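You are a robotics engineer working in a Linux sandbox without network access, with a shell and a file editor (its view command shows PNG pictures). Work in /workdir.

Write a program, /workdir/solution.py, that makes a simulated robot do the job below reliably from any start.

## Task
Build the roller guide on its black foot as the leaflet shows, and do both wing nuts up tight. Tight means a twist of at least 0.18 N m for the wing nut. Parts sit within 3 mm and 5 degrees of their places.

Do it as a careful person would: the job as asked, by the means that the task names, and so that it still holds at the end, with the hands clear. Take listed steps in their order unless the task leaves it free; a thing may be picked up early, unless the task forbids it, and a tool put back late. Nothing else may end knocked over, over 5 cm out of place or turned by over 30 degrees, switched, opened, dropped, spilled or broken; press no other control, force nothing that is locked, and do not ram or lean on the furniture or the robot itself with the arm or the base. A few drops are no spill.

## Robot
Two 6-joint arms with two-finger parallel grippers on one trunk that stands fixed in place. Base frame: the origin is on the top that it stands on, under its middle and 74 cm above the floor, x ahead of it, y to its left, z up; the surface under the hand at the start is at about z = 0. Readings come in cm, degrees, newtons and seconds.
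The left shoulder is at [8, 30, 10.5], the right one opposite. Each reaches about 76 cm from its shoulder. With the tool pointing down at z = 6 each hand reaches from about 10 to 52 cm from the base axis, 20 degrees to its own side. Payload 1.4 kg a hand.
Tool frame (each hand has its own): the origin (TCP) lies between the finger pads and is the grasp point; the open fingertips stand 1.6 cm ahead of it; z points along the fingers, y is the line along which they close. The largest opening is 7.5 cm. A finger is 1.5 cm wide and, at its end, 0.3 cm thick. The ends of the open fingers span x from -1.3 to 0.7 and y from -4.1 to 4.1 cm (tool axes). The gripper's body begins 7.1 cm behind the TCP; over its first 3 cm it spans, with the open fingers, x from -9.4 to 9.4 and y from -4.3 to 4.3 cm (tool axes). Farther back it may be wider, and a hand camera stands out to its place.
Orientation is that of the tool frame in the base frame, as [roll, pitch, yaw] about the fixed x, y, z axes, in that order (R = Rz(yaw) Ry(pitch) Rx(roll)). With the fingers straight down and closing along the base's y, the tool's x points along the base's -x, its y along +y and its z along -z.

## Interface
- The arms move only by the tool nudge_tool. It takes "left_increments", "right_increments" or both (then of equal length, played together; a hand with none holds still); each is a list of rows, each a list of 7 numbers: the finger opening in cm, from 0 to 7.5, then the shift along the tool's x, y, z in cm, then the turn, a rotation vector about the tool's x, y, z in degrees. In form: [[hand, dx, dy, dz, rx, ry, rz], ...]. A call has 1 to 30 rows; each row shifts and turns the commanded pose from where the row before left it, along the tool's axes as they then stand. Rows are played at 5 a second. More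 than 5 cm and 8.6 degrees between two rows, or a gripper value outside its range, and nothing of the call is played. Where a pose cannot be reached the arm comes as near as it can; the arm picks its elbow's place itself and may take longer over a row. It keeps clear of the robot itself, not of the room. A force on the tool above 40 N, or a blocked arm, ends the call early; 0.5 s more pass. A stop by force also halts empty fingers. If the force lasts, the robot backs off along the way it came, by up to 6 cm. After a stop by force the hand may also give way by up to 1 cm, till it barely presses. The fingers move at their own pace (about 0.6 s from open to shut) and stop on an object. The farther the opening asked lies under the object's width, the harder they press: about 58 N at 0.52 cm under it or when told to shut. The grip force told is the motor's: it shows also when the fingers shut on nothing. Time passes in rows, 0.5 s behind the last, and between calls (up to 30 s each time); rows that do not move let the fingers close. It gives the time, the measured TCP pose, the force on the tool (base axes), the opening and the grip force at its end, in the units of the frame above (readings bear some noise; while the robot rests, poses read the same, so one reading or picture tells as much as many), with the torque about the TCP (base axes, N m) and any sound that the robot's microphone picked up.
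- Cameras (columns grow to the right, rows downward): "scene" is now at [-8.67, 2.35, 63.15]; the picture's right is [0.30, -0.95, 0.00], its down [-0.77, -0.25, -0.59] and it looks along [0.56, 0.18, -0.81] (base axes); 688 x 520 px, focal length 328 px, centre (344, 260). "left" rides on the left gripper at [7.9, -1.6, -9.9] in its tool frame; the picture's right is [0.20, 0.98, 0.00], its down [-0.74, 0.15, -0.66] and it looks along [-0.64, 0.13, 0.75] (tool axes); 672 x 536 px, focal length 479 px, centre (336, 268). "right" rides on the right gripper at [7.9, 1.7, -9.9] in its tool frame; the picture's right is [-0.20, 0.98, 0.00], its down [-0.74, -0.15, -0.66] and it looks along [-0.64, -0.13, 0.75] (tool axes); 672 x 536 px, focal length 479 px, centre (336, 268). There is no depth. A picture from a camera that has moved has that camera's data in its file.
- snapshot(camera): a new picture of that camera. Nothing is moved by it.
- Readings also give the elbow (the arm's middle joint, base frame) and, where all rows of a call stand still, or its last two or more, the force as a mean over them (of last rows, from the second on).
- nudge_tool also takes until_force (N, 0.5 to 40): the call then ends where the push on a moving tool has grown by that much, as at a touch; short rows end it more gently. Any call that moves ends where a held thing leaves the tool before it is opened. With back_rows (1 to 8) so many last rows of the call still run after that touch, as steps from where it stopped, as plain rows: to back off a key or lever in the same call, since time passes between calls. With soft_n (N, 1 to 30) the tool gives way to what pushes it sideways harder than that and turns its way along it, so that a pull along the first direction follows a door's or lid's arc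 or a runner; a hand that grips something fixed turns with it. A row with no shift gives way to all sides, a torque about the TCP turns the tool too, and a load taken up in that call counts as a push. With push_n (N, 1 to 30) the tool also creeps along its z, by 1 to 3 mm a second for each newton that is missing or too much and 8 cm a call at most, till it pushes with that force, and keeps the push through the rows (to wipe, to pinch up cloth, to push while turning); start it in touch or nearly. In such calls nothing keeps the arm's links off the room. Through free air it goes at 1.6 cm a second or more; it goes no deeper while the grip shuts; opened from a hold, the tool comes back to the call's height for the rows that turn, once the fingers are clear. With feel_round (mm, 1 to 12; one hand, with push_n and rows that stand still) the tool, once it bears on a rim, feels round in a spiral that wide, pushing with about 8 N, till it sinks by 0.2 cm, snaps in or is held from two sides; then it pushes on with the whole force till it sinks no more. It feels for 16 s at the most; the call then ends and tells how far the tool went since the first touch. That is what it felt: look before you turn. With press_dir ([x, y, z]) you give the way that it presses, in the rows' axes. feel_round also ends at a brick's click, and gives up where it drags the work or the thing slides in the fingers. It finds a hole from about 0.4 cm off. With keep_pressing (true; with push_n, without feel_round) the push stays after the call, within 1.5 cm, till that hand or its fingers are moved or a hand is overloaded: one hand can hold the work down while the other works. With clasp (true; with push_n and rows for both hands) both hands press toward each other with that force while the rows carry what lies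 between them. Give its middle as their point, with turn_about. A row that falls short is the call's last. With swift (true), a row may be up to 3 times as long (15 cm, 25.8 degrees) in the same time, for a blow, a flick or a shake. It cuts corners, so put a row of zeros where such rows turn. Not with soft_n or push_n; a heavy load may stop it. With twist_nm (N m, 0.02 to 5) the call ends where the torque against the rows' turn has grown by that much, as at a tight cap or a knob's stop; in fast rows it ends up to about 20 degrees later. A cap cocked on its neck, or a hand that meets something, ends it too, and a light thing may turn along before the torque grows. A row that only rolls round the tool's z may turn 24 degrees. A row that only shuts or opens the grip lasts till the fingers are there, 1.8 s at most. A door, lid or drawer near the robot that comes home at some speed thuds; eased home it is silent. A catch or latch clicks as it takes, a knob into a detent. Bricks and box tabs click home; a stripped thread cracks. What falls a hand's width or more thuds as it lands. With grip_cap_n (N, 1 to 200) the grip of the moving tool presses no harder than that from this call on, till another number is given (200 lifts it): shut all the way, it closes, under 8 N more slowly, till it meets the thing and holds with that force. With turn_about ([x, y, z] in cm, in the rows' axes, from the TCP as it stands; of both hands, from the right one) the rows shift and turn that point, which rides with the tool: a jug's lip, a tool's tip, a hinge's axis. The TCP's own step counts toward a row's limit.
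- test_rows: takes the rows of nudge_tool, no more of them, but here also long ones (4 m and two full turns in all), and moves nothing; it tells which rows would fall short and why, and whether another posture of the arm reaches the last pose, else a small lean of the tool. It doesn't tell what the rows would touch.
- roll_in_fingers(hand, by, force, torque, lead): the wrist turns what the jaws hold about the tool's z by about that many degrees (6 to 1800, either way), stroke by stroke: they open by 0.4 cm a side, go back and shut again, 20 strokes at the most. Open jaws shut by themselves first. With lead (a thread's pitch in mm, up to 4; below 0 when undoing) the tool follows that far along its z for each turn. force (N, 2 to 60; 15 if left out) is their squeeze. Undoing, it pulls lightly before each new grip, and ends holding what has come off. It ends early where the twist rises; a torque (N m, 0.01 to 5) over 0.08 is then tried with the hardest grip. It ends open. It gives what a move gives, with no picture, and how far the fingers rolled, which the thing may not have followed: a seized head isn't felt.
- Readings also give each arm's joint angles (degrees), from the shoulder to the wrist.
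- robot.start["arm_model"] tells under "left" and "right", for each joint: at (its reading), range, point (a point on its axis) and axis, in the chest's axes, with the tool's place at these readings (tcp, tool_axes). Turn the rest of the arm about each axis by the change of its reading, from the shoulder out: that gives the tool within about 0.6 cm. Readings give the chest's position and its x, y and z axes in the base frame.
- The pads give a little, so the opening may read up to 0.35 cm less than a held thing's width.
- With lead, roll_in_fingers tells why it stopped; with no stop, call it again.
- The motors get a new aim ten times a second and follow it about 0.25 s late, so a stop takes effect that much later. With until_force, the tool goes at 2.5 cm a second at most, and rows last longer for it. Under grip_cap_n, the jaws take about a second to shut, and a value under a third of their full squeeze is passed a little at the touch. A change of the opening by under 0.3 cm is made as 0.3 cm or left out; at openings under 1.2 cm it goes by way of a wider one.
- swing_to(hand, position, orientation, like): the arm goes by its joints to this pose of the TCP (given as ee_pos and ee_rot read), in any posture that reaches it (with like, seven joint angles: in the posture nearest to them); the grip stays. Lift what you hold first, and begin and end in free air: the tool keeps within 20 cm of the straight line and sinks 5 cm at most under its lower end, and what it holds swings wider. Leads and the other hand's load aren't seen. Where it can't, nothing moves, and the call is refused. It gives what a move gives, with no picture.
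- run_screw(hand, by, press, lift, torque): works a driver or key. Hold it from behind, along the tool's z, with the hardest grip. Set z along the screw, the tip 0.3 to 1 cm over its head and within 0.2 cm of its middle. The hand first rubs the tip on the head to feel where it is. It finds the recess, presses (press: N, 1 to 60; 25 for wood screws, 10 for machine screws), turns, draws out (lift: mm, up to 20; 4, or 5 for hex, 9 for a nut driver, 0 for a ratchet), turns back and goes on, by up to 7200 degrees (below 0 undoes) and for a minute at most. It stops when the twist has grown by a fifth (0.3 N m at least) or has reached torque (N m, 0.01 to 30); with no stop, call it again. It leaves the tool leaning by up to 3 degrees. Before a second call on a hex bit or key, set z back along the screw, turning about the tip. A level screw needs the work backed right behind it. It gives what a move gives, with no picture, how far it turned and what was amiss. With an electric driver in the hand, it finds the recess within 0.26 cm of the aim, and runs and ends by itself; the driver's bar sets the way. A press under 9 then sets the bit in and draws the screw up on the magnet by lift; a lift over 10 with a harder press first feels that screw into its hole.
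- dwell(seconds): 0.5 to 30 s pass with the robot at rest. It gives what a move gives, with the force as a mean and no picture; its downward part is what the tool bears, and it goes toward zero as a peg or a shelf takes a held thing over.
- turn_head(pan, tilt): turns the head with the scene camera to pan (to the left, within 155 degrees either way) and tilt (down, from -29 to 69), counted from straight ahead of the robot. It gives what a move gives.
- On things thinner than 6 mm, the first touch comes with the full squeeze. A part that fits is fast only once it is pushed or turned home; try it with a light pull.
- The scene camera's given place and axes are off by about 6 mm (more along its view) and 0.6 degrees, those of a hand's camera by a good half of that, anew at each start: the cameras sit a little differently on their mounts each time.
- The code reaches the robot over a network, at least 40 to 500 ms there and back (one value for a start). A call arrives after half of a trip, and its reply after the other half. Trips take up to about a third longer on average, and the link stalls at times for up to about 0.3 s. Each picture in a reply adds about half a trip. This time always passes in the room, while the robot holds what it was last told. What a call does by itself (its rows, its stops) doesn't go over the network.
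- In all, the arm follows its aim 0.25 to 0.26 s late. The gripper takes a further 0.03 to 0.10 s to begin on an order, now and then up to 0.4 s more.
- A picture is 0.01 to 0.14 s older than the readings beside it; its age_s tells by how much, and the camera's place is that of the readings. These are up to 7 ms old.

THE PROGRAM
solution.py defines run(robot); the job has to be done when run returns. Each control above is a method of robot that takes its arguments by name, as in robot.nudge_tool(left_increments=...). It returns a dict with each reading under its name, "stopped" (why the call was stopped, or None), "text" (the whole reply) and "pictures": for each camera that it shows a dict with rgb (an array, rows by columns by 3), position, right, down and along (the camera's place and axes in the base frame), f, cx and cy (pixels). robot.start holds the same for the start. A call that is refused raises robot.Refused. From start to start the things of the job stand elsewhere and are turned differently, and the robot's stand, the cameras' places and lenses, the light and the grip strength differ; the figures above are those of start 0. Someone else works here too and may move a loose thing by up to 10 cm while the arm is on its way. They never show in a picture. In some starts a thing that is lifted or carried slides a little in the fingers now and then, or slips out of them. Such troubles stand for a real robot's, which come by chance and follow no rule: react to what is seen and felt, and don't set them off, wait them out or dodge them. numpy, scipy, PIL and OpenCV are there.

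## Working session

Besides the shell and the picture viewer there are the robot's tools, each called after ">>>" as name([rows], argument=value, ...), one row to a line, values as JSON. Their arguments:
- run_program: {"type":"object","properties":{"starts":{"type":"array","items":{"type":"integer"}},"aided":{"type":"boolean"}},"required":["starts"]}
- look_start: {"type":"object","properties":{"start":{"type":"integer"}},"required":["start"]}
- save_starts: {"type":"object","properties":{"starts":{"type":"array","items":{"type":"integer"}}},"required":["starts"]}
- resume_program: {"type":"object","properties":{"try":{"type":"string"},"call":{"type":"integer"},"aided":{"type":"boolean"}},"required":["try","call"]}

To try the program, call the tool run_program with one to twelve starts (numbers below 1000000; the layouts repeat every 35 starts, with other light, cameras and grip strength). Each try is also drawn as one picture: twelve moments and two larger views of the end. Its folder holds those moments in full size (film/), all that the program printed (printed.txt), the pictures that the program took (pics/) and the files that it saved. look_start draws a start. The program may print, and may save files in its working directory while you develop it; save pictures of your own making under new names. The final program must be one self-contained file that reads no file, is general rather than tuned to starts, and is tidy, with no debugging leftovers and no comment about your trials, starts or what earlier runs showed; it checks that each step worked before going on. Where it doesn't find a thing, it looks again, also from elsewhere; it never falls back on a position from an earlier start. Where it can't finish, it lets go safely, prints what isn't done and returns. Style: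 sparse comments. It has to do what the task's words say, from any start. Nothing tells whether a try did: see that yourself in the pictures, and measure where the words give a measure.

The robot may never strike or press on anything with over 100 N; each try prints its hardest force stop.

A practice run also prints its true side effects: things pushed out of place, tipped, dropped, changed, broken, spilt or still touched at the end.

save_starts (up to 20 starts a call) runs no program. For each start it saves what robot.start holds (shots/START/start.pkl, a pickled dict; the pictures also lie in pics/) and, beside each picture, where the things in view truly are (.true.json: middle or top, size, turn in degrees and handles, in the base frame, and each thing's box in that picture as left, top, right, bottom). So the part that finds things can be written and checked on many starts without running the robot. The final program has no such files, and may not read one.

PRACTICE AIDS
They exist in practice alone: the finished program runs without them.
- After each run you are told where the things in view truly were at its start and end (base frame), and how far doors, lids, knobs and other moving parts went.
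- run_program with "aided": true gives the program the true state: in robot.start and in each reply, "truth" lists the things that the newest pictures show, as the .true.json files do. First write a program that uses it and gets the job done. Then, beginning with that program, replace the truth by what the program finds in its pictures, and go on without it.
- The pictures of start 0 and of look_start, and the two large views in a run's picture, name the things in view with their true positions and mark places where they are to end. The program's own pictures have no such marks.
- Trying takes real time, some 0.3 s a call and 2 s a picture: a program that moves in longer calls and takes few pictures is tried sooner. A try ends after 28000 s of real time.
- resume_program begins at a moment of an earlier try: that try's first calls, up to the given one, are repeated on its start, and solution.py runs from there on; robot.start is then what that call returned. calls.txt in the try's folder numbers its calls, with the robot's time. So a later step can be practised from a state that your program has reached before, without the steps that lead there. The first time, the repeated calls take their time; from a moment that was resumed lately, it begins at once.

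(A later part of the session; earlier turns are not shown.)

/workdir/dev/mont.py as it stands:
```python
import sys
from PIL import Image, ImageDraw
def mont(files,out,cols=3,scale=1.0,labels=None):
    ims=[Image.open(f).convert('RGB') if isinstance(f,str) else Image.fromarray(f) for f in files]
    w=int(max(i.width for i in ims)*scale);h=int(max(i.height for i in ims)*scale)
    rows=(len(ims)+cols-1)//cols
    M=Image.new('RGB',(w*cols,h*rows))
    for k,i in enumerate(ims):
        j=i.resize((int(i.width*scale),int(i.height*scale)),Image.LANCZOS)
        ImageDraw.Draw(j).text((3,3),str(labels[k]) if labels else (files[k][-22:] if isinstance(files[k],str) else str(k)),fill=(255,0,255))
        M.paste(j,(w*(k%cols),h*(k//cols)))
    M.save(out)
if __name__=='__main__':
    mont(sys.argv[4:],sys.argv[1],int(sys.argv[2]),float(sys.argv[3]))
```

```bash
cd /workdir; sed -n 1,330p dev/src/k_job.py
```

```text
# ---------------------------------------------------------------- moving parts about

PINCHED = np.array([0.06, 0.03, 0.06, 0.6 * DEG, 1.3 * DEG, 0.6 * DEG])
SLID = np.array([0.1, 0.01, 0.1, 0.3 * DEG, 6 * DEG, 0.3 * DEG])
DEPTH_DOUBT = {"spacer": 0.04, "roller": 0.08}
EASY = 7.0


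class Handler(Bench):
    """Takes parts up and sets them down."""

    def __init__(self, robot):
        super().__init__(robot)
        self.stale, self.doubt = True, 0.0

    def recover(self):
        """Get the hands up out of whatever they were doing."""
        for arm in self.arms:
            if not arm.load and arm.grip == 0:
                arm.relax()
                arm.set_grip(min(arm.opening + 1.4, OPEN))
            lowest = arm.pose()[2, 3] - (5.5 if arm.load else 1.6)
            if lowest < OVER_PINS - 1:
                self.rise(arm, min(OVER_PINS - lowest, 6.0))

    def holds(self, arm):
        return arm.opening > max(arm.load.width - 0.42, 0.3)

    def stock(self, kind):
        return [body for body in self.loose() if body.kind == kind and body.failures < TRIES]

    def candidate(self, kind):
        """The part to go for: a sure and near one, or failing that a thing of its colour."""
        if not self.stock(kind) and self.doubt:
            self.search(kind, self.hiding_places())
        parts = self.stock(kind) or [body for body in self.loose() if TINTS[body.kind] == TINTS[kind]
                                     and body.trust < 0.6 and not body.holder and body.failures < TRIES]
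        if not parts:
            raise Lost(f"no {kind} was seen")
        return min(parts, key=lambda body: norm(body.middle() - self.arms[0].base) / 100
                   - min(body.trust, 0.3) * 4 - 0.5 * bool(body.holder) + body.failures)

    def hiding_places(self):
        """Places with the number of sides to look from: the scene camera's blind spots, later all the bench."""
        foot, eye = self.foot.middle() * (1, 1, 0), np.array(self.robot.start["pictures"]["scene"]["position"])
        for arm in self.arms:
            for reach, sides in ((15, 3), (28, 1)):
                yield (arm.base + reach * unit((arm.base - eye) * (1, 1, 0))) * (1, 1, 0), sides
        yield foot, 4
        grid = filter(self.on_bench, np.mgrid[-8:75:17, -55:65:17, 0:1].reshape(3, -1).T if self.doubt > 1.5 else ())
        for place in sorted(grid, key=lambda place: (place[1] < -15, norm(place - foot))):
            yield place, 1

    def search(self, kind, places):
        """Look at places, each from so many sides, till one more part of a kind is found. False if none is."""
        wanted = len(self.stock(kind)) + 1
        for place, sides in places:
            arms = sorted(self.arms, key=lambda arm: norm(place - arm.base) - 20 * (arm in self.calibrated))
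            arm = next((arm for arm in arms if list(self.viewpoints(arm, place, 1))), arms[0])
            for q in self.viewpoints(arm, place, sides):
                self.make_way(arm)
                self.travel(arm, q, OPEN)
                view = self.look(arm)
                self.track(view, self.foot, NUDGE)
                self.spot(view, place)
                if len(self.stock(kind)) >= wanted:
                    return True
        return False

    def choices(self):
        """The arms, each with the cost of putting it to work."""
        return [(arm, 0.7 * (arm not in self.calibrated) + 0.8 * arm.parked()) for arm in self.arms]

    def stroke(self, arm, foot, x, tilts=STROKE_TILTS, least=0.4):
        return plan_stroke(arm, foot, x, self.obstacles(arm, self.foot, *self.built), tilts, least)

    def plan(self, part, seat):
        """How to take a part to its seat, or else to a free place from which that is more easily done."""
        obstacles, best = {arm: self.obstacles(arm, part) for arm in self.arms}, None
        for rest, arms, goals in self.stations(part, seat, obstacles):
            transfer = best_transfer(arms, part.kind, part.pose(), goals, obstacles, self.doubt,
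                                     best.cost - rest if best else np.inf)
            if transfer:
                best = transfer._replace(cost=transfer.cost + rest, relay=rest > 0)
            if best and best.cost < EASY + self.doubt + rest:
                break
        return best

    def stations(self, part, seat, obstacles):
        """Where a part may go: to its seat, to stand elsewhere, or to lie so that it can be stood up.

        Gives the cost of what is then left to do, the arms for the move, and the goals.
        """
        def handy(pose, arms, goals, bound):
            return len(goals) and best_transfer(arms, part.kind, pose, goals, obstacles, bound=bound)

        def stands(spot):
            yaws, twins = ([0], SPINS) if part.kind in ROUND else (SPINS[:12:2], SPINS[::12])
            return np.reshape([pose @ hinge(2, twins) for pose in spot @ hinge(2, yaws)
                               if part.kind != "axle" and handy(pose, fitters, seats, 5.5)], (-1, 4, 4))

        foot, lying = self.foot.pose(), not upright(part.pose())
        seats = seat_poses(foot, seat)
        takers = fitters = [(arm, cost, TILTS) for arm, cost in self.choices()]
        if seat.kind == "nut":
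            strokes = {arm: self.stroke(arm, foot, seat.x, least=0.3) for arm in self.arms}
            fitters = [(arm, cost, [strokes[arm].tilt]) for arm, cost in self.choices() if strokes[arm]]
        yield 0, fitters, seats
        spots = []
        for spot in self.free_places(part, [fitter[0] for fitter in fitters]):
            spots.append((spot, stands(spot)))
            if len(spots[-1][1]):
                yield 2.5, takers, spots[-1][1]
        for spot, goals in spots[:4] * lying:
            arms, goals = (fitters, seats) if part.kind == "axle" else (takers, goals)
            poses = [pose for pose in spot @ hinge(2, SPINS[::2]) @ postures(part.kind)[-1][0]
                     if handy(pose, arms, goals, EASY - 0.5)]
            if poses:
                yield 8.0, takers, np.array(poses)

    def free_places(self, part, fitters):
        """Some free places on the table, handy both from a part and for the arms that would fit it."""
        known = [body.middle() for body in self.bodies] + [arm.base for arm in self.arms]
        hull = ConvexHull(np.array(known)[:, :2]).equations
        places = np.mgrid[8:56:2.5, -40:50:2.5, 0:1].reshape(3, -1).T
        room = KDTree(self.obstacles(None, part) * (1, 1, 0)).query(places)[0] - part.shape.radius
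        free = (room > 2.0) & ((places[:, :2] @ hull[:, :2].T + hull[:, 2]).max(1) < -2)
        taker = min(self.arms, key=lambda arm: norm(part.middle() - arm.base))
        for arm in fitters:
            reach = [norm((places - one.base)[:, :2]) for one in (arm, taker)]
            costs = (np.abs(reach[0] - 31) - 6).clip(0) + 0.7 * (reach[1] - 38).clip(0) + 1.5 * (6 - room).clip(0)
            costs = np.where(free, costs + 0.1 * norm(places - part.middle()), np.inf)
            for _ in range(4):
                k = costs.argmin()
                if costs[k] < np.inf:
                    yield standing(*places[k], np.arctan2(*(places[k] - arm.base)[1::-1]))
                    costs[norm(places - places[k]) < 6] = np.inf

    def fetch(self, seat):
        """Take up a part for a seat, or move one nearer."""
        part = self.candidate(seat.kind)
        part.failures += 1
        transfer = self.plan(part, seat) if part.kind == seat.kind else None
        say('plan', part.kind, part.middle(), *show(transfer))
        for _ in range(4):
            arm = transfer.arm if transfer else min(self.arms, key=lambda arm: norm(part.middle() - arm.base))
            self.ready(arm, part)
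            if transfer:
                self.hover(part, transfer)
            else:
                for q in self.viewpoints(arm, part.middle(), 1):
                    self.travel(arm, q, OPEN)
            part = self.inspect(arm, part, seat.kind)
            transfer = self.plan(part, seat)
            say('replan', *show(transfer))
            if not transfer:
                raise Setback(f"no way to take the {part.kind}")
            step = gap(above(part.pose() @ transfer.flip @ transfer.grasp, 5), arm.pose())
            if transfer.arm is arm and norm(step[:3]) < 2.5 and norm(step[3:]) < 20 * DEG:
                break
        else:
            raise Setback(f"the {part.kind} could not be approached")
        part.reframe(transfer.flip)
        self.clasp(part, transfer)
        self.lift(part, transfer)
        if transfer.relay:
            self.set_down(arm, transfer.goal)

    def hover(self, part, transfer):
        goal = transfer.arm.reach(above(part.pose() @ transfer.flip @ transfer.grasp, 5))
        self.travel(transfer.arm, goal, transfer.opening)

    def inspect(self, arm, part, kind):
        """Make sure of a part under the hand, or find one of the wanted kind nearby."""
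        view, place = self.look(arm), part.middle()
        for twin in self.twins(part.kind, place):
            if twin is not part:
                self.forget(twin)
        doubtful = self.look_round(view, part)
        if not part.holder:
            self.reconsider(view, part)
        found = good(part, self.track(view, part, NUDGE if part.holder else SHOVE))
        if not found and part.holder and not good(part.holder, view.measure(part.holder, self.bodies)):
            raise Lost(f"the {part.holder.kind} is not where it was seen")
        for body in doubtful + [part] * (not found):
            self.forget(body)
        sure = [part] * bool(found) + (self.spot(view, place) if doubtful or not found else [])
        sure = [body for body in sure if body.kind == kind]
        if not sure:
            raise Setback(f"no {kind} where one was expected")
        return min(sure, key=lambda body: norm(body.middle() - place))

    def clasp(self, part, transfer):
        """Go down round a part and shut the fingers on it."""
        def tool():
            return part.pose() @ transfer.grasp

        def go_down(goal, height):
            if norm(goal[:3, 3] - arm.base) < 45:
                return self.move(arm, arm.line(above(goal, height), goal), 1.0)
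            q, level = arm.reach(goal), apply(goal, PAD[None])[0, 2]
            self.move(arm, arm.lowered(arm.q, PAD[None], level + 4), 1.5)
            arm.edge_to(arm.lowered(q, PAD[None], level + 3))
            self.move(arm, arm.lowered(arm.q, PAD[None], level), 0.6)

        arm, offset, height = transfer.arm, np.zeros(3), 2.5
        if arm.grip != transfer.opening:
            arm.set_grip(transfer.opening)
        for _ in range(3):
            go_down(frame(offset) @ tool(), height)
            if self.track(self.look(arm), part, NUDGE, SHOVE).score < 0.35:
                raise Setback(f"the {part.kind} is not between the fingers")
            miss = (arm.pose() - tool())[:3, 3]
            say('at grasp', gap(arm.pose(), tool())[:3] * 10)
            if norm(miss / (0.35, 0.35, 0.22)) < 1:
                break
            offset, height = -0.5 * unit(miss) * min(norm(miss), 0.4), 1.0 + norm(miss)
        if flat_washer(part.kind, part.pose()):
            self.move(arm, arm.lowered(arm.q, np.zeros((1, 3)), tool()[2, 3] - 0.4), 0.3)
        arm.set_grip(0)
        say('shut', arm.opening, arm.force)
        if not -0.45 < arm.opening - transfer.width < (0.9 if part.kind == "rail" else 0.25):
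            raise Lost(f"the fingers did not close on the {part.kind}")

    def lift(self, part, transfer):
        """Lift a part, which the pads have centred and set square; how far off the camera it is stays in doubt."""
        arm, pads = transfer.arm, frame(PAD)
        miss = gap(part.pose() @ transfer.grasp @ pads, arm.pose() @ pads) * (1, 0, 1, 0, 1, 0)
        held = pads @ small(miss) @ inverse(transfer.grasp @ pads)
        sight = unit(apply(held, part.shape.middle[None])[0] - arm.nominal_mount[:3, 3]) * (1, 0, 1)
        part.reset(held, np.vstack([np.diag(PINCHED), np.r_[sight * DEPTH_DOUBT.get(part.kind, 0.18), 0, 0, 0]]), arm)
        arm.load, part.width = part, min(transfer.width, arm.opening + 0.15)
        self.rise(arm, 4)
        self.check_load(arm, self.look(arm))
        say('in hand', gap(part.local(), inverse(transfer.grasp)) * [10, 10, 10, 57.3, 57.3, 57.3])

    def check_load(self, arm, view):
        """Follow a held part, which may have slid down between the pads."""
        if not self.holds(arm):
            raise Setback(f"the {arm.load.kind} slipped out")
        slide = np.vstack([np.diag(SLID), np.r_[arm.pose()[2, :3] * (0.4, 0, 0.4), 0, 0, 0]])
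        self.track(view, arm.load, slide, np.vstack([2.5 * slide, np.diag(slack(0.4, 0.4, 8, 8) * (1, 0.1, 1, 1, 1, 1))]), wary=True)

    def let_go(self, arm, pose, sigmas, holder=None):
        part, arm.load = arm.load, None
        arm.set_grip(arm.opening + 1.5)
        part.reset(pose, sigmas, holder)
        return part

    def set_down(self, arm, goal):
        part = arm.load
        self.travel(arm, arm.reach(raised(goal, 4) @ inverse(part.local())))
        view = self.look(arm)
        self.check_load(arm, view)
        self.look_round(view, part)
        self.move(arm, arm.line(*(raised(goal, z) @ inverse(part.local()) for z in (1.0, -0.2))), 0.6)
        say('set down', part.pose()[:3, 3], arm.force)
        self.let_go(arm, at_rest(part.kind, part.pose()), slack(0.3, yaw=0 if part.kind in ROUND and upright(goal) else 6))
        part.failures = -1
        self.rise(arm, 4)

    def put_aside(self, arm):
        """Set a held part down wherever there is room."""
        part, obstacles = arm.load, self.obstacles(arm)
        for spot, rest in itertools.product(self.free_places(part, [arm]), (np.eye(4), postures(part.kind)[-1][0])):
            rolls = SPINS if part.kind in ROUND and not upright(rest) else np.zeros(1)
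            goals = (spot @ hinge(2, SPINS)[:, None] @ rest @ hinge(2, rolls)).reshape(-1, 4, 4)
            depth = -apply(goals @ inverse(part.local()), finger_corners(part.width))[..., 2].min(1)
            goals = raised(goals, depth.clip(0))[depth < 0.9]
            k, _ = cheapest(arm, raised((goals @ inverse(part.local()))[:, None], np.array([0, 4])),
                            part.width + 1.4, obstacles)
            if k is not None:
                return self.set_down(arm, goals[k])
        raise Setback(f"no room to set the {part.kind} down")


# ---------------------------------------------------------------- the job

PATIENCE = 6
OFFSETS = np.array([(0, 0), (0.2, 0), (-0.2, 0), (0.4, 0), (0.05, 0.2), (0.05, -0.2), (-0.4, 0), (0, 0)])
STIRS = (1.3, 1.8, 2.2, 2.5, 2.8, 2.0)


class Job(Handler):
    def vacant(self):
        return [seat for seat in SEATS if seat not in [part.seat for part in self.built]]

    def nuts(self):
        return [part for part in self.built if part.kind == "nut"]

    def build(self):
        """Work till all is done; after a setback, begin the step anew and a little differently."""
        setbacks = 0
        for _ in range(120):
            try:
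                if setbacks:
                    self.recover()
                for arm in self.arms:
                    if arm.load and not self.holds(arm):
                        self.retrieve(arm)
                if self.stale:
                    self.survey()
                    self.stale = False
                if not self.step():
                    return
                setbacks = 0
                keep(self)
            except (Setback, self.robot.Refused) as setback:
                say('SETBACK', setback)
                setbacks += 1
                self.stale |= isinstance(setback, Lost)
                if setbacks % 4 == 0:
                    self.distrust()
                if setbacks > PATIENCE:
                    raise
            self.doubt = 0.6 * setbacks
        raise Setback("too many setbacks")

    def step(self):
        """Do the next thing. False when nothing is left."""
        seat = next(iter(self.vacant()), None)
        holder = next((arm for arm in self.arms if arm.load), None)
        nut = min(self.nuts(), key=lambda nut: (nut.tight, nut.tested), default=None)
        if holder:
            self.insert(holder, seat)
        elif nut and not (nut.tight and (seat or nut.tested)):
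            self.screw(nut)
        elif seat:
            if seat.kind == "nut":
                self.make_room()
```

```bash
cd /workdir; sed -n 331,650p dev/src/k_job.py
```

```text
            self.fetch(seat)
            for arm in self.arms:
                if arm.load:
                    self.insert(arm, seat)
        else:
            return False
        return True

    def retrieve(self, arm):
        """Find a part that has slipped out. It may have fallen into its seat."""
        part, seat = arm.load, self.vacant()[0]
        if norm((part.middle() - self.seat_pose(seat, 0, 0)[:3, 3])[:2]) < 3:
            return self.release(arm, seat, 0)
        arm.load = None
        self.seek(part)

    def seek(self, part):
        """Find a part that has fallen, and make it the next to be taken."""
        place = part.middle() * (1, 1, 0)
        self.forget(part)
        if not self.search(part.kind, [(place, 4)]):
            raise Lost(f"the {part.kind} has rolled away")
        min(self.stock(part.kind), key=lambda body: norm(body.middle() - place)).failures = -1

    def stand_clear(self):
        self.recover()
        for arm in self.arms:
            if arm.load and self.holds(arm):
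                self.put_aside(arm)
            self.park(arm)

    def check_foot(self, view):
        self.foot.loosen(slack(0.02, 0, 0, 0.1))
        fit = self.track(view, self.foot, NUDGE, SHOVE)
        if fit.score < 0.45 and fit.length > 300:
            raise Lost("the foot is not where it was")

    def pins(self, seat):
        """The axle that a seat's part must go over, if any."""
        return [part for part in self.built if part.kind == "axle" and part.seat.x == seat.x and seat.kind != "rail"]

    def seat_pose(self, seat, spin, height):
        """The pose of a part on its way to its seat, in line with the axle if there is one."""
        x, y = next((apply(pin.local(), (seat.mouth - 0.6) * Z[None])[0, :2] for pin in self.pins(seat)), (seat.x, 0))
        return self.foot.pose() @ standing(x, y, height, spin)

    def spin_for(self, arm, seat):
        """How the held part is best turned as it goes to its seat, or None."""
        part, foot = arm.load, self.foot.pose()
        grasp = inverse(part.local())
        if seat.kind == "nut":
            stroke = self.stroke(arm, foot, seat.x, [tool_pitch(grasp)], 0.15)
            return stroke and stroke.low + np.pi - tool_yaw(grasp) - heading(foot)
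        goals = seat_poses(foot, seat)
        k, _ = cheapest(arm, putting(goals, grasp), part.width + 1.4, self.obstacles(arm), self.doubt)
        return None if k is None else heading(inverse(foot) @ goals[k])

    def insert(self, arm, seat):
        part, spin = arm.load, self.spin_for(arm, seat)
        part.failures += 1
        if spin is None or part.failures > 4:
            self.put_aside(arm)
            raise Setback(f"the {part.kind} has to be taken anew")

        def holes():
            return apply(part.local(), spots)

        def place():
            return (inverse(self.seat_pose(seat, spin, 0)) @ part.pose())[:3, 3]

        def tool(height):
            return self.seat_pose(seat, spin, height) @ inverse(part.local())

        def entered():
            return place()[2] < seat.mouth - 0.45

        def check():
            view = self.look(arm)
            if seat.kind != "axle" or not entered():
                self.check_load(arm, view)
            self.check_foot(view)
            for pin in self.pins(seat):
                self.track(view, pin)
            say('   miss', self.miss(part, seat))
            if lean(part.pose()) > 14 * DEG:
                raise Setback(f"the {part.kind} has turned in the fingers")

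        spots, side, headroom = np.outer(STUDS if seat.kind == "rail" else (0,), X), 0, 1.3
        for pin in self.pins(seat):
            pin.loosen(slack(0.01, 0, 0.8))
        self.travel(arm, arm.reach(tool(max(seat.top + 1.8, OVER_PINS))))
        for offset in OFFSETS:
            check()
            if place()[2] > seat.top + 4:
                self.move(arm, arm.line(tool(seat.top + 3)), 1.5)
            arm.edge_to(arm.lowered(arm.reach(tool(seat.mouth)), holes(), seat.top + headroom))
            check()
            if place()[2] < seat.top + 0.5:
                headroom = min(headroom + 1, 3.3)
                continue
            shift = np.r_[offset * (side, 1), 0] @ turn(-tool_yaw(arm.pose()) * Z)
            if not arm.aim_at(holes(), apply(self.seat_pose(seat, spin, seat.mouth), spots) + shift, 0.06):
                continue
            self.move(arm, arm.lowered(arm.q, holes(), max(seat.mouth - 0.85, seat.release)), 0.3)
            say('sunk', offset * (side, 1), self.miss(part, seat), arm.force)
            if seat.kind == "nut":
                return self.start_nut(arm, seat)
            # A part that seems to stop too high is farther out than it seems.
            side, touch = side or (-1 if place()[2] > seat.mouth - 0.08 else 1), arm.q
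            for sideways in STIRS:
                if not entered():
                    arm.stir(arm.lowered(touch, holes(), part.pose()[2, 3]), holes().mean(0), sideways)
                    shift = (part.pose() - self.seat_pose(seat, spin, 0))[:3, 3] * (1, 1, 0)
                    say('   stirred', sideways, self.miss(part, seat))
            if entered():
                self.move(arm, arm.line(frame(shift) @ tool(seat.release - 0.1)), 0.4)
                check()
                if place()[2] < seat.release + 0.4 and (seat.kind == "axle" or norm(place()[:2]) < 0.55):
                    break
            self.move(arm, arm.line(raised(arm.pose(), seat.top + 0.5 - place()[2]), tool(seat.top + 1.3)), 0.8)
        else:
            raise Setback(f"the {part.kind} did not go on")
        self.release(arm, seat, spin)

    def release(self, arm, seat, spin):
        part = arm.load
        self.leave(arm, seat, inverse(self.foot.pose()) @ self.seat_pose(seat, spin, seat.rest),
                   slack(0.06, 0.03, 1.2 if seat.kind == "axle" else 0.5, 0.5 * (seat.kind == "rail")))
        self.rise(arm, 4)
        self.confirm(arm, part)

    def leave(self, arm, seat, pose, sigmas):
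        part = self.let_go(arm, pose, sigmas, self.foot)
        part.seat = seat
        self.built.append(part)

    def confirm(self, arm, part):
        """See that a part has come to rest at its seat, if need be from several sides. If not, it is loose again."""
        scores, others = [], self.viewpoints(arm, part.middle(), 4)
        while True:
            view = self.look(arm)
            self.check_foot(view)
            fit = self.track(view, part, slack(0.05, 1.3, 3), slack(0.8, 0.05, 1), slack(0.6, 1.3, 3))
            if fit.length > 30:
                scores.append(fit.score)
            truly(self, part)
            off = part.local()[:3, 3] - (part.seat.x, 0, part.seat.rest)
            seated = norm(off[:2]) < 0.4 and abs(off[2]) < 0.3
            # From one side, an axle that stands beside its socket can look like one that stands in it.
            done = fit.score > 0.68 and seated and len(scores) > (part.kind == "axle")
            q = None if done else next((q for q in others if norm(q - view.q) > 30 * DEG), None)
            if q is None:
                break
            self.travel(arm, q, OPEN)
        seen = scores and max(np.mean(scores) + 0.15, scores[-1]) > 0.68
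        if not (seen and seated):
            self.built.remove(part)
            part.failures = -1
            if not seen:
                self.seek(part)
            raise Setback(f"the {part.kind} is not at its seat")

    # ------------------------------------------------------------ wing nuts

    def workable(self, foot, least):
        return all(any(self.stroke(arm, foot, x, least=least) for arm in self.arms) for x in STUDS)

    def make_room(self):
        """Where a nut could not be turned, slide the foot by its rail to the nearest place where both can."""
        foot, rail = self.foot.pose(), next(part for part in self.built if part.kind == "rail")
        if self.workable(foot, 0.4):
            return
        around = self.obstacles(None, self.foot, *self.built)
        around = around[(around[:, 2] < 8) & (norm(around - foot[:3, 3]) < 32)]
        obstacles = {arm: self.obstacles(arm, self.foot, *self.built) for arm in self.arms}
        moves = np.mgrid[-18:19:1.5, -18:19:1.5, 0:1, 0:1, 0:1, -45 * DEG:46 * DEG:15 * DEG].reshape(6, -1).T
        studs = apply(foot @ small(moves), np.outer(STUDS, X))
        reach = np.min([np.abs(norm((studs - arm.base)[..., :2]) - 29) for arm in self.arms], 0)
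        moves = moves[np.all((reach < 11) & (norm(studs) > 17), 1)]
        for move in sorted(moves, key=lambda move: norm(move * (1, 1, 0, 0, 0, 10))):
            way = foot @ small(np.outer(np.linspace(0, 1, 9), move))
            gaps = (np.abs(apply(inverse(way), around)[..., :2]) - (9, 4)).max(2).min(1, initial=9)
            if gaps.min() > min(gaps[0] - 0.1, 1.5) and all(
                    self.workable(frame(1.2 * miss) @ way[-1], 0.45) for miss in (X, -X, Y, -Y)):
                transfer = best_transfer([(*choice, TILTS) for choice in self.choices()], "rail", rail.pose(),
                                         way[-1:] @ rail.local(), obstacles, self.doubt)
                if transfer:
                    return self.slide(rail, transfer, way)
        raise Lost("there is no room to turn the nuts")

    def slide(self, rail, transfer, way):
        arm = transfer.arm
        say('slide', way[0, :2, 3], way[-1, :2, 3], (heading(way[-1]) - heading(way[0])) / DEG, *show(transfer))
        self.ready(arm, rail)
        self.hover(rail, transfer)
        self.check_foot(self.look(arm))
        self.clasp(rail, transfer)
        grasp = inverse(self.foot.pose()) @ arm.pose()
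        try:
            path = arm.line(*raised(way[1:], -0.2) @ grasp)
            self.move(arm, path, 0.6)
            for _ in range(3):
                if arm.aim is not None and norm(gap(arm.pose(), arm.true(path[-1]))[:3]) > 0.5:
                    arm.play(arm.aim + np.outer((0.25, 0.5, 0.75, 1, 1, 1), path[-1] - arm.q))
                    say('   dragged', gap(arm.pose(), arm.true(path[-1]))[:3], arm.force)
        finally:
            foot = arm.pose() @ inverse(grasp)
            self.foot.reset(standing(*foot[:2, 3], 0, heading(foot)), slack(0.4, yaw=3))
        self.recover()
        self.confirm(arm, rail)

    def start_nut(self, arm, seat):
        """Give a nut that has been set on its stud its first half turn."""
        nut = arm.load
        spin = heading(inverse(self.foot.pose()) @ nut.pose())
        poses = self.foot.pose() @ standing(seat.x, 0, 6.25) @ hinge(2, spin - np.linspace(0, np.pi, 27)[1:])
        if not arm.play(arm.lead(arm.reach(poses @ inverse(nut.local())))):
            raise Setback(f"the {arm.name} arm was stopped: {arm.stopped}")
        say('started', self.miss(nut, seat), arm.force, arm.torque)
        self.leave(arm, seat, standing(seat.x, 0, 6.45, heading(inverse(self.foot.pose()) @ nut.pose())),
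                   slack(0.03, 0.12, 1.0, 8))
        nut.turned, nut.tight = np.pi, False

    def screw(self, nut):
        """Turn a nut down half a turn at a time, till it is tight. If it moved much, both are tried again."""
        x, turned = nut.seat.x, nut.turned
        strokes = [(cost, arm, self.stroke(arm, self.foot.pose(), x, least=0.2)) for arm, cost in self.choices()]
        strokes = [(cost - stroke.ease, arm, stroke) for cost, arm, stroke in strokes if stroke]
        if not strokes:
            self.make_room()
            raise Setback("the nut could not be turned where it was")
        _, arm, stroke = min(strokes, key=lambda entry: entry[0])
        self.ready(arm, nut)
        for _ in range(24):
            if self.half_turn(arm, nut, stroke):
                break
        else:
            raise Setback("the nut does not get tight")
        self.rise(arm, 2.5)
        nut.tight = nut.tested = True
        for other in self.nuts() if nut.turned - turned > 70 * DEG else ():
            other.tested = False

    def half_turn(self, arm, nut, stroke):
        """Take a nut by its wings and turn it as far as the wrist goes. True if it got tight."""
        def way(height, yaws):
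            return turning(arm, self.foot.pose(), nut.seat.x, height, np.asarray(yaws), stroke.tilt)

        def start():
            return min(stroke.low + 25 * DEG + (heading(nut.pose()) - stroke.low - 25 * DEG) % np.pi, stroke.high)

        def yaw():
            return stroke.low + np.pi / 2 + wrap(tool_yaw(arm.pose()) - stroke.low - np.pi / 2)

        height = max(nut.local()[2, 3], 6.0) + 0.15
        if norm(apply(arm.pose(), PAD[None])[0] - nut.middle()) > 1.5:
            self.travel(arm, way(height + 2.0, start()), NUT_OPENING)
            self.check_foot(self.look(arm))
        elif arm.grip != NUT_OPENING:
            arm.set_grip(NUT_OPENING)
        self.move(arm, way(height + 0.5, np.linspace(yaw(), start(), 20)), 3.0)
        view = self.look(arm)
        self.check_foot(view)
        self.track(view, nut, slack(0.02, 0.15, 1, 20))
        truly(self, nut)
        self.move(arm, way(height, [start()]), 0.4)
        arm.set_grip(0)
        say('stroke %.1f' % (nut.turned / np.pi), 'z', nut.local()[2, 3], 'from', (start() - stroke.low) / DEG, 'w', arm.opening,
            'pad', apply(inverse(self.foot.pose()) @ arm.pose(), PAD[None])[0] - (nut.seat.x, 0, 0))
        if arm.opening < 0.8:
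            self.built.remove(nut)
            raise Lost("the nut is not on its stud")
        before, foot, tight = yaw(), heading(self.foot.pose()), False
        if nut.turned > 8.5 * np.pi or nut.local()[2, 3] < 6.12:
            tight = self.tighten(arm, way(height, np.arange(before, stroke.low - DEG, -4 * DEG)))
        else:
            arm.play(arm.lead(way(height - 0.1, np.linspace(before, stroke.low, int((before - stroke.low) / (7 * DEG)) + 2)[1:])))
            say('   wound', arm.force, arm.torque)
        angle = before - yaw() - wrap(foot - heading(self.foot.pose()))
        nut.turned += angle
        nut.origin = nut.origin @ standing(0, 0, -0.05 * angle / np.pi * (not tight), -angle)
        nut.loosen(slack(0.005, 0.01, 0.1, 5))
        self.foot.loosen(slack(0.08, 0, 0, 0.8))
        arm.set_grip(NUT_OPENING)
        return tight

    def tighten(self, arm, path):
        """Turn by small steps, pressing the foot down so that it does not turn along. True at full twist."""
        aims, log, tight = path + arm.pushing(path, PAD, -PRESS * Z), [], False
        for rows in np.array_split(aims, (len(aims) + 3) // 4):
            if not arm.play(rows):
                raise Setback(f"the {arm.name} arm was stopped: {arm.stopped}")
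            twist = arm.torque[2]
            log.append('%.2f' % twist)
            if twist > 0.35:
                before = heading(self.foot.pose())
                self.track(self.look(arm), self.foot, NUDGE, SHOVE, wary=True)
                log.append('(%.1f)' % (wrap(before - heading(self.foot.pose())) / DEG))
                tight = twist > TWIST or wrap(before - heading(self.foot.pose())) > 3 * DEG
                if tight:
                    break
        say('   tight' if tight else '   gentle', *log, arm.force)
        arm.relax()
        return tight


def run(robot):
    job = Job(robot)
    for stage in (job.build, job.stand_clear):
        try:
            stage()
        except (Setback, robot.Refused) as setback:
            print("Gave up:", setback)
    left = [f"fit a {seat.kind}" for seat in job.vacant()] + ["make sure that a nut is tight" for nut in job.nuts() if not nut.tested]
    print("Not done: " + ", ".join(left) if left else "The guide is built and both nuts are tight.")
```

```bash
cd /workdir; awk '$1>=655 && $1<=716' runs/038_start88/say.txt | cut -c1-170 | head -80; cat runs/038_start88/printed.txt | head -30
```

```text
656 1279    see foot 0.80/918/1.5 [ 0.   0.2 -0.  -0.   0.  -0.1] 
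656 1279    tight 0.13 0.15 0.31 0.42 (0.4) 0.61 (0.1) [-1.4  3.2 17.1]
661 1286    see foot 0.91/373/1.1 [ 0.5  0.5 -0.  -0.   0.   0.5] 
663 1288    see foot 0.85/428/3.6 [ 0.1 -0.7 -0.  -0.  -0.   0.1] 
663 1288    see nut 0.78/360/4.1 [-0.   0.  -0.1  0.1  0.1 19.4] 
663 1288 TRUE nut [-6.32  0.01  6.8 ] tilt 0 yaw -9.0 foot [24.2, 12.5] 101.00
665 1292 stroke 12.4 z 6.06 from 131.60 w 1.22 pad [0.054 0.097 6.538]
668 1294    see foot 0.81/421/3.0 [-0.   0.  -0.  -0.  -0.  -0.3] 
670 1296    see foot 0.32/324/0.5 [0. 0. 0. 0. 0. 0.] 
672 1298    see foot 0.15/512/1.0 [0. 0. 0. 0. 0. 0.] 
674 1300    see foot 0.19/487/1.6 [0. 0. 0. 0. 0. 0.] 
676 1302    see foot 0.19/458/1.9 [0. 0. 0. 0. 0. 0.] 
678 1304    see foot 0.20/426/0.9 [0. 0. 0. 0. 0. 0.] 
678 1304    tight 0.18 0.55 (0.3) 0.36 (0.0) 0.43 (0.0) 0.39 (0.0) 0.44 (0.0) 0.62 (0.0) [ 1.8 -6.  18.2]
683 1310    see foot 0.19/511/1.5 [0. 0. 0. 0. 0. 0.] 
683 1310 SETBACK the foot is not where it was
693 1330 survey lea(64,19)3.0 foo(31,6)3.0 rai(31,6)3.0 rol(31,6)3.0 bus(28,4)3.0 rol(28,5)3.0 nut(36,9)3.0 spa(25,3)3.0 nut(25,3)3.0 bus(31,6)3.0 rol(34,8)3.0 bus(34,8)3
696 1346    see foot 0.84/1061/0.7 [ 0.1 -1.7  0.  -0.   0.  -2.9] 
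698 1348    see foot 0.86/1078/1.3 [ 0.2  0.2  0.   0.   0.  -0.1] 
698 1348    see nut 0.75/400/4.3 [  0.    0.1  -0.4  -1.5   0.3 -84.5] DRIFT 0.02
698 1348 TRUE nut [-6.35 -0.02  6.8 ] tilt 0 yaw -91.0 foot [30.7, 6.6] 28.00
700 1353 stroke 13.0 z 6.02 from 52.76 w 1.12 pad [-0.035 -0.072  6.812]
703 1356    see foot 0.76/412/2.7 [-2.6 -3.8 -0.  -0.1 -0.  -3.8] DRIFT 0.25
703 1356    tight 0.16 0.44 (3.8) [ 1.1 -2.3 21.4]
708 1363    see foot 0.87/750/3.0 [ 2.2  1.1 -0.   0.1  0.1  0.3] 
710 1365    see foot 0.89/930/1.1 [ 0.6 -1.6  0.   0.1  0.  -0. ] DRIFT 0.25
710 1365    see nut 0.83/337/4.3 [ 0.   0.1 -0.1  0.  -0.1 18.7] 
710 1365 TRUE nut [6.36 0.02 6.8 ] tilt 0 yaw -69.0 foot [30.7, 6.1] 24.00
712 1368 stroke 12.4 z 6.02 from 55.94 w 1.14 pad [-0.011 -0.01   6.796]
715 1371    see foot 0.81/863/3.1 [-3.  -0.6 -0.1  0.3  0.1 -0.7] DRIFT 0.25
715 1371    tight 0.19 0.58 (0.7) [ 1.9 -1.7 21.8]
The guide is built and both nuts are tight.
720 1386 cpu 108.80
```

```bash
cd /workdir; cat dev/ed.py; cat dev/build.sh; cat dev/lib.py | head -40; awk 'length > 120 {print FILENAME": "FNR": "length}' dev/src/*.py; grep -n "say(\|note(\|truly(\|keep(\|log\b\|before = body" dev/src/*.py | cut -c1-150
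```

```text
import glob
def path(a):
    hits=[p for p in sorted(glob.glob('/workdir/dev/src/*.py')) for _ in range(open(p).read().count(a))]
    assert len(hits)==1,(hits,a[:200]); return hits[0]
def sub(*x):
    a,b=x[-2:]; p=path(a);s=open(p).read();open(p,'w').write(s.replace(a,b))
def cut(*x):
    """replace from marker a up to (not including) marker b"""
    a,b,new=x[-3:]; p=path(a);s=open(p).read();i=s.index(a);j=s.index(b,i+1) if b else len(s);open(p,'w').write(s[:i]+new+s[j:])
#!/bin/bash
# build.sh [extra.py ...]: development build with the harness
cd /workdir; cat dev/src/*.py dev/debug.py "$@" dev/harness.py > solution.py; python -m py_compile solution.py
import glob,sys,pickle,json
sys.path.insert(0,'/workdir/dev')
from mont import mont
from PIL import Image
exec(compile(''.join(open(f).read() for f in sorted(glob.glob('/workdir/dev/src/*.py'))),'/workdir/dev/all.py','exec'))
open('/workdir/dev/all.py','w').write(''.join(open(f).read() for f in sorted(glob.glob('/workdir/dev/src/*.py'))))
np.set_printoptions(precision=3,suppress=True,linewidth=200)
def rgb(f): return np.array(Image.open(f).convert('RGB'))
def start(s): return pickle.load(open(f'/workdir/shots/{s}/start.pkl','rb'))
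def loadrun(run):
    L=pickle.load(open(run+'/log.pkl','rb')); fs=sorted((f for f in glob.glob(run+'/pics/*.png') if '/000_' not in f),key=lambda f:int(f.split('/')[-1].split('_')[0]))
    for h,p in L[0]['pictures'].items(): p['rgb']=rgb(f'{run}/pics/000_{h}.png')
    out=[];last=None;k=0
    for d in L[1:]:
        if d['pictures']:
            (h,pd),=d['pictures'].items(); out.append(dict(pd,file=fs[k],hand=h,rd=last,n=d['n'],truth=d.get('truth')));k+=1
        else:last=d
    return L,out
def pic(d): return Picture(dict(d,rgb=rgb(d['file'])))
def draw(picture,items,S=3,box=None,gamma=1):
    im=(255*(picture.rgb/255)**gamma).astype(np.uint8)
    px=[(Outline(picture,sh,T,sc).pixels) for sh,T,sc in items]
    if box is None:
        a=np.vstack(px); c=(a.min(0)+a.max(0))/2; r=(a.max(0)-a.min(0)).max()/2+12; box=np.r_[c-r,c+r]
    x0,y0,x1,y1=np.array(box).astype(int)
    im=np.pad(im,((400,400),(400,400),(0,0)))[y0+400:y1+400,x0+400:x1+400]
    if S>20:S=S/(x1-x0)
    im=cv2.resize(im,None,fx=S,fy=S,interpolation=cv2.INTER_CUBIC)
    for k,p in enumerate(px):
        for u in p: cv2.circle(im,tuple((((u-[x0,y0]+.5)*S-.5)*16).astype(int)),14,[(255,0,0),(0,255,0),(0,255,255)][k%3],-1,cv2.LINE_AA,4)
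    return im
exec(open('/workdir/dev/debug.py').read())
def say(*a):print(*[('%.2f' % x if isinstance(x, float) else x) for x in a])
def keep(j):pass
PROXY=None

import types as _types
_mod = _types.ModuleType('job'); sys.modules['job'] = _mod
for _k, _v in list(globals().items()):
    if isinstance(_v, type): setattr(_mod, _k, _v)
dev/src/e_motion.py: 105: 122
dev/src/g_space.py: 67: 123
dev/src/h_spot.py: 145: 124
dev/src/h_spot.py: 195: 121
dev/src/j_bench.py: 173: 123
dev/src/j_bench.py: 183: 123
dev/src/j_bench.py: 187: 121
dev/src/j_bench.py: 259: 131
dev/src/j_bench.py: 260: 130
dev/src/k_job.py: 242: 133
dev/src/k_job.py: 258: 123
dev/src/k_job.py: 598: 129
dev/src/k_job.py: 607: 130
dev/src/k_job.py: 644: 134
dev/src/c_belief.py:136:        log = np.log(smooth + 6)
dev/src/c_belief.py:137:        self.colour = np.dstack([log[..., 0] - log[..., 1], log[..., 2] - log[..., 1], log[..., 1]])
dev/src/e_motion.py:9:        self.note(robot.start)
dev/src/e_motion.py:11:    def note(self, reply):
dev/src/e_motion.py:32:            self.note(self.robot.swing_to(hand=self.name, position=self.commanded[:3, 3].tolist(),
dev/src/e_motion.py:58:            self.note(self.robot.nudge_tool(**{self.name + "_increments": chunk.tolist()}))
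dev/src/e_motion.py:112:            say('   aim', miss.ravel() * 10)
dev/src/j_bench.py:91:            say('route margin', margin)
dev/src/j_bench.py:154:        say('survey', *['%s(%.0f,%.0f)%.1f' % (b.kind[:3], *b.middle()[:2], b.trust) for b in self.bodies])
dev/src/j_bench.py:210:        before = body.local()
dev/src/j_bench.py:216:        note(body, fit, before, drifted)
dev/src/j_bench.py:259:            say('spotted', sighting.kind, centre(sighting), sighting.merit, '%.2f/%d/%.1f' % (fit.score, fit.length, fit.surpri
dev/src/j_bench.py:289:            say('   rival', level, upright(pose), '%.2f against %.2f' % (rating(fit), best))
dev/src/j_bench.py:339:            say('calibrated', first, np.mean(scores))
dev/src/k_job.py:144:        say('plan', part.kind, part.middle(), *show(transfer))
dev/src/k_job.py:155:            say('replan', *show(transfer))
dev/src/k_job.py:214:            say('at grasp', gap(arm.pose(), tool())[:3] * 10)
dev/src/k_job.py:221:        say('shut', arm.opening, arm.force)
dev/src/k_job.py:235:        say('in hand', gap(part.local(), inverse(transfer.grasp)) * [10, 10, 10, 57.3, 57.3, 57.3])
dev/src/k_job.py:257:        say('set down', part.pose()[:3, 3], arm.force)
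dev/src/k_job.py:307:                keep(self)
dev/src/k_job.py:309:                say('SETBACK', setback)
dev/src/k_job.py:414:            say('   miss', self.miss(part, seat))
dev/src/k_job.py:435:            say('sunk', offset * (side, 1), self.miss(part, seat), arm.force)
dev/src/k_job.py:444:                    say('   stirred', sideways, self.miss(part, seat))
dev/src/k_job.py:476:            truly(self, part)
dev/src/k_job.py:523:        say('slide', way[0, :2, 3], way[-1, :2, 3], (heading(way[-1]) - heading(way[0])) / DEG, *show(transfer))
dev/src/k_job.py:535:                    say('   dragged', gap(arm.pose(), arm.true(path[-1]))[:3], arm.force)
dev/src/k_job.py:549:        say('started', self.miss(nut, seat), arm.force, arm.torque)
dev/src/k_job.py:595:        truly(self, nut)
dev/src/k_job.py:598:        say('stroke %.1f' % (nut.turned / np.pi), 'z', nut.local()[2, 3], 'from', (start() - stroke.low) / DEG, 'w', arm.opening,
dev/src/k_job.py:608:            say('   wound', arm.force, arm.torque)
dev/src/k_job.py:619:        aims, log, tight = path + arm.pushing(path, PAD, -PRESS * Z), [], False
dev/src/k_job.py:624:            log.append('%.2f' % twist)
dev/src/k_job.py:628:                log.append('(%.1f)' % (wrap(before - heading(self.foot.pose())) / DEG))
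dev/src/k_job.py:632:        say('   tight' if tight else '   gentle', *log, arm.force)
```

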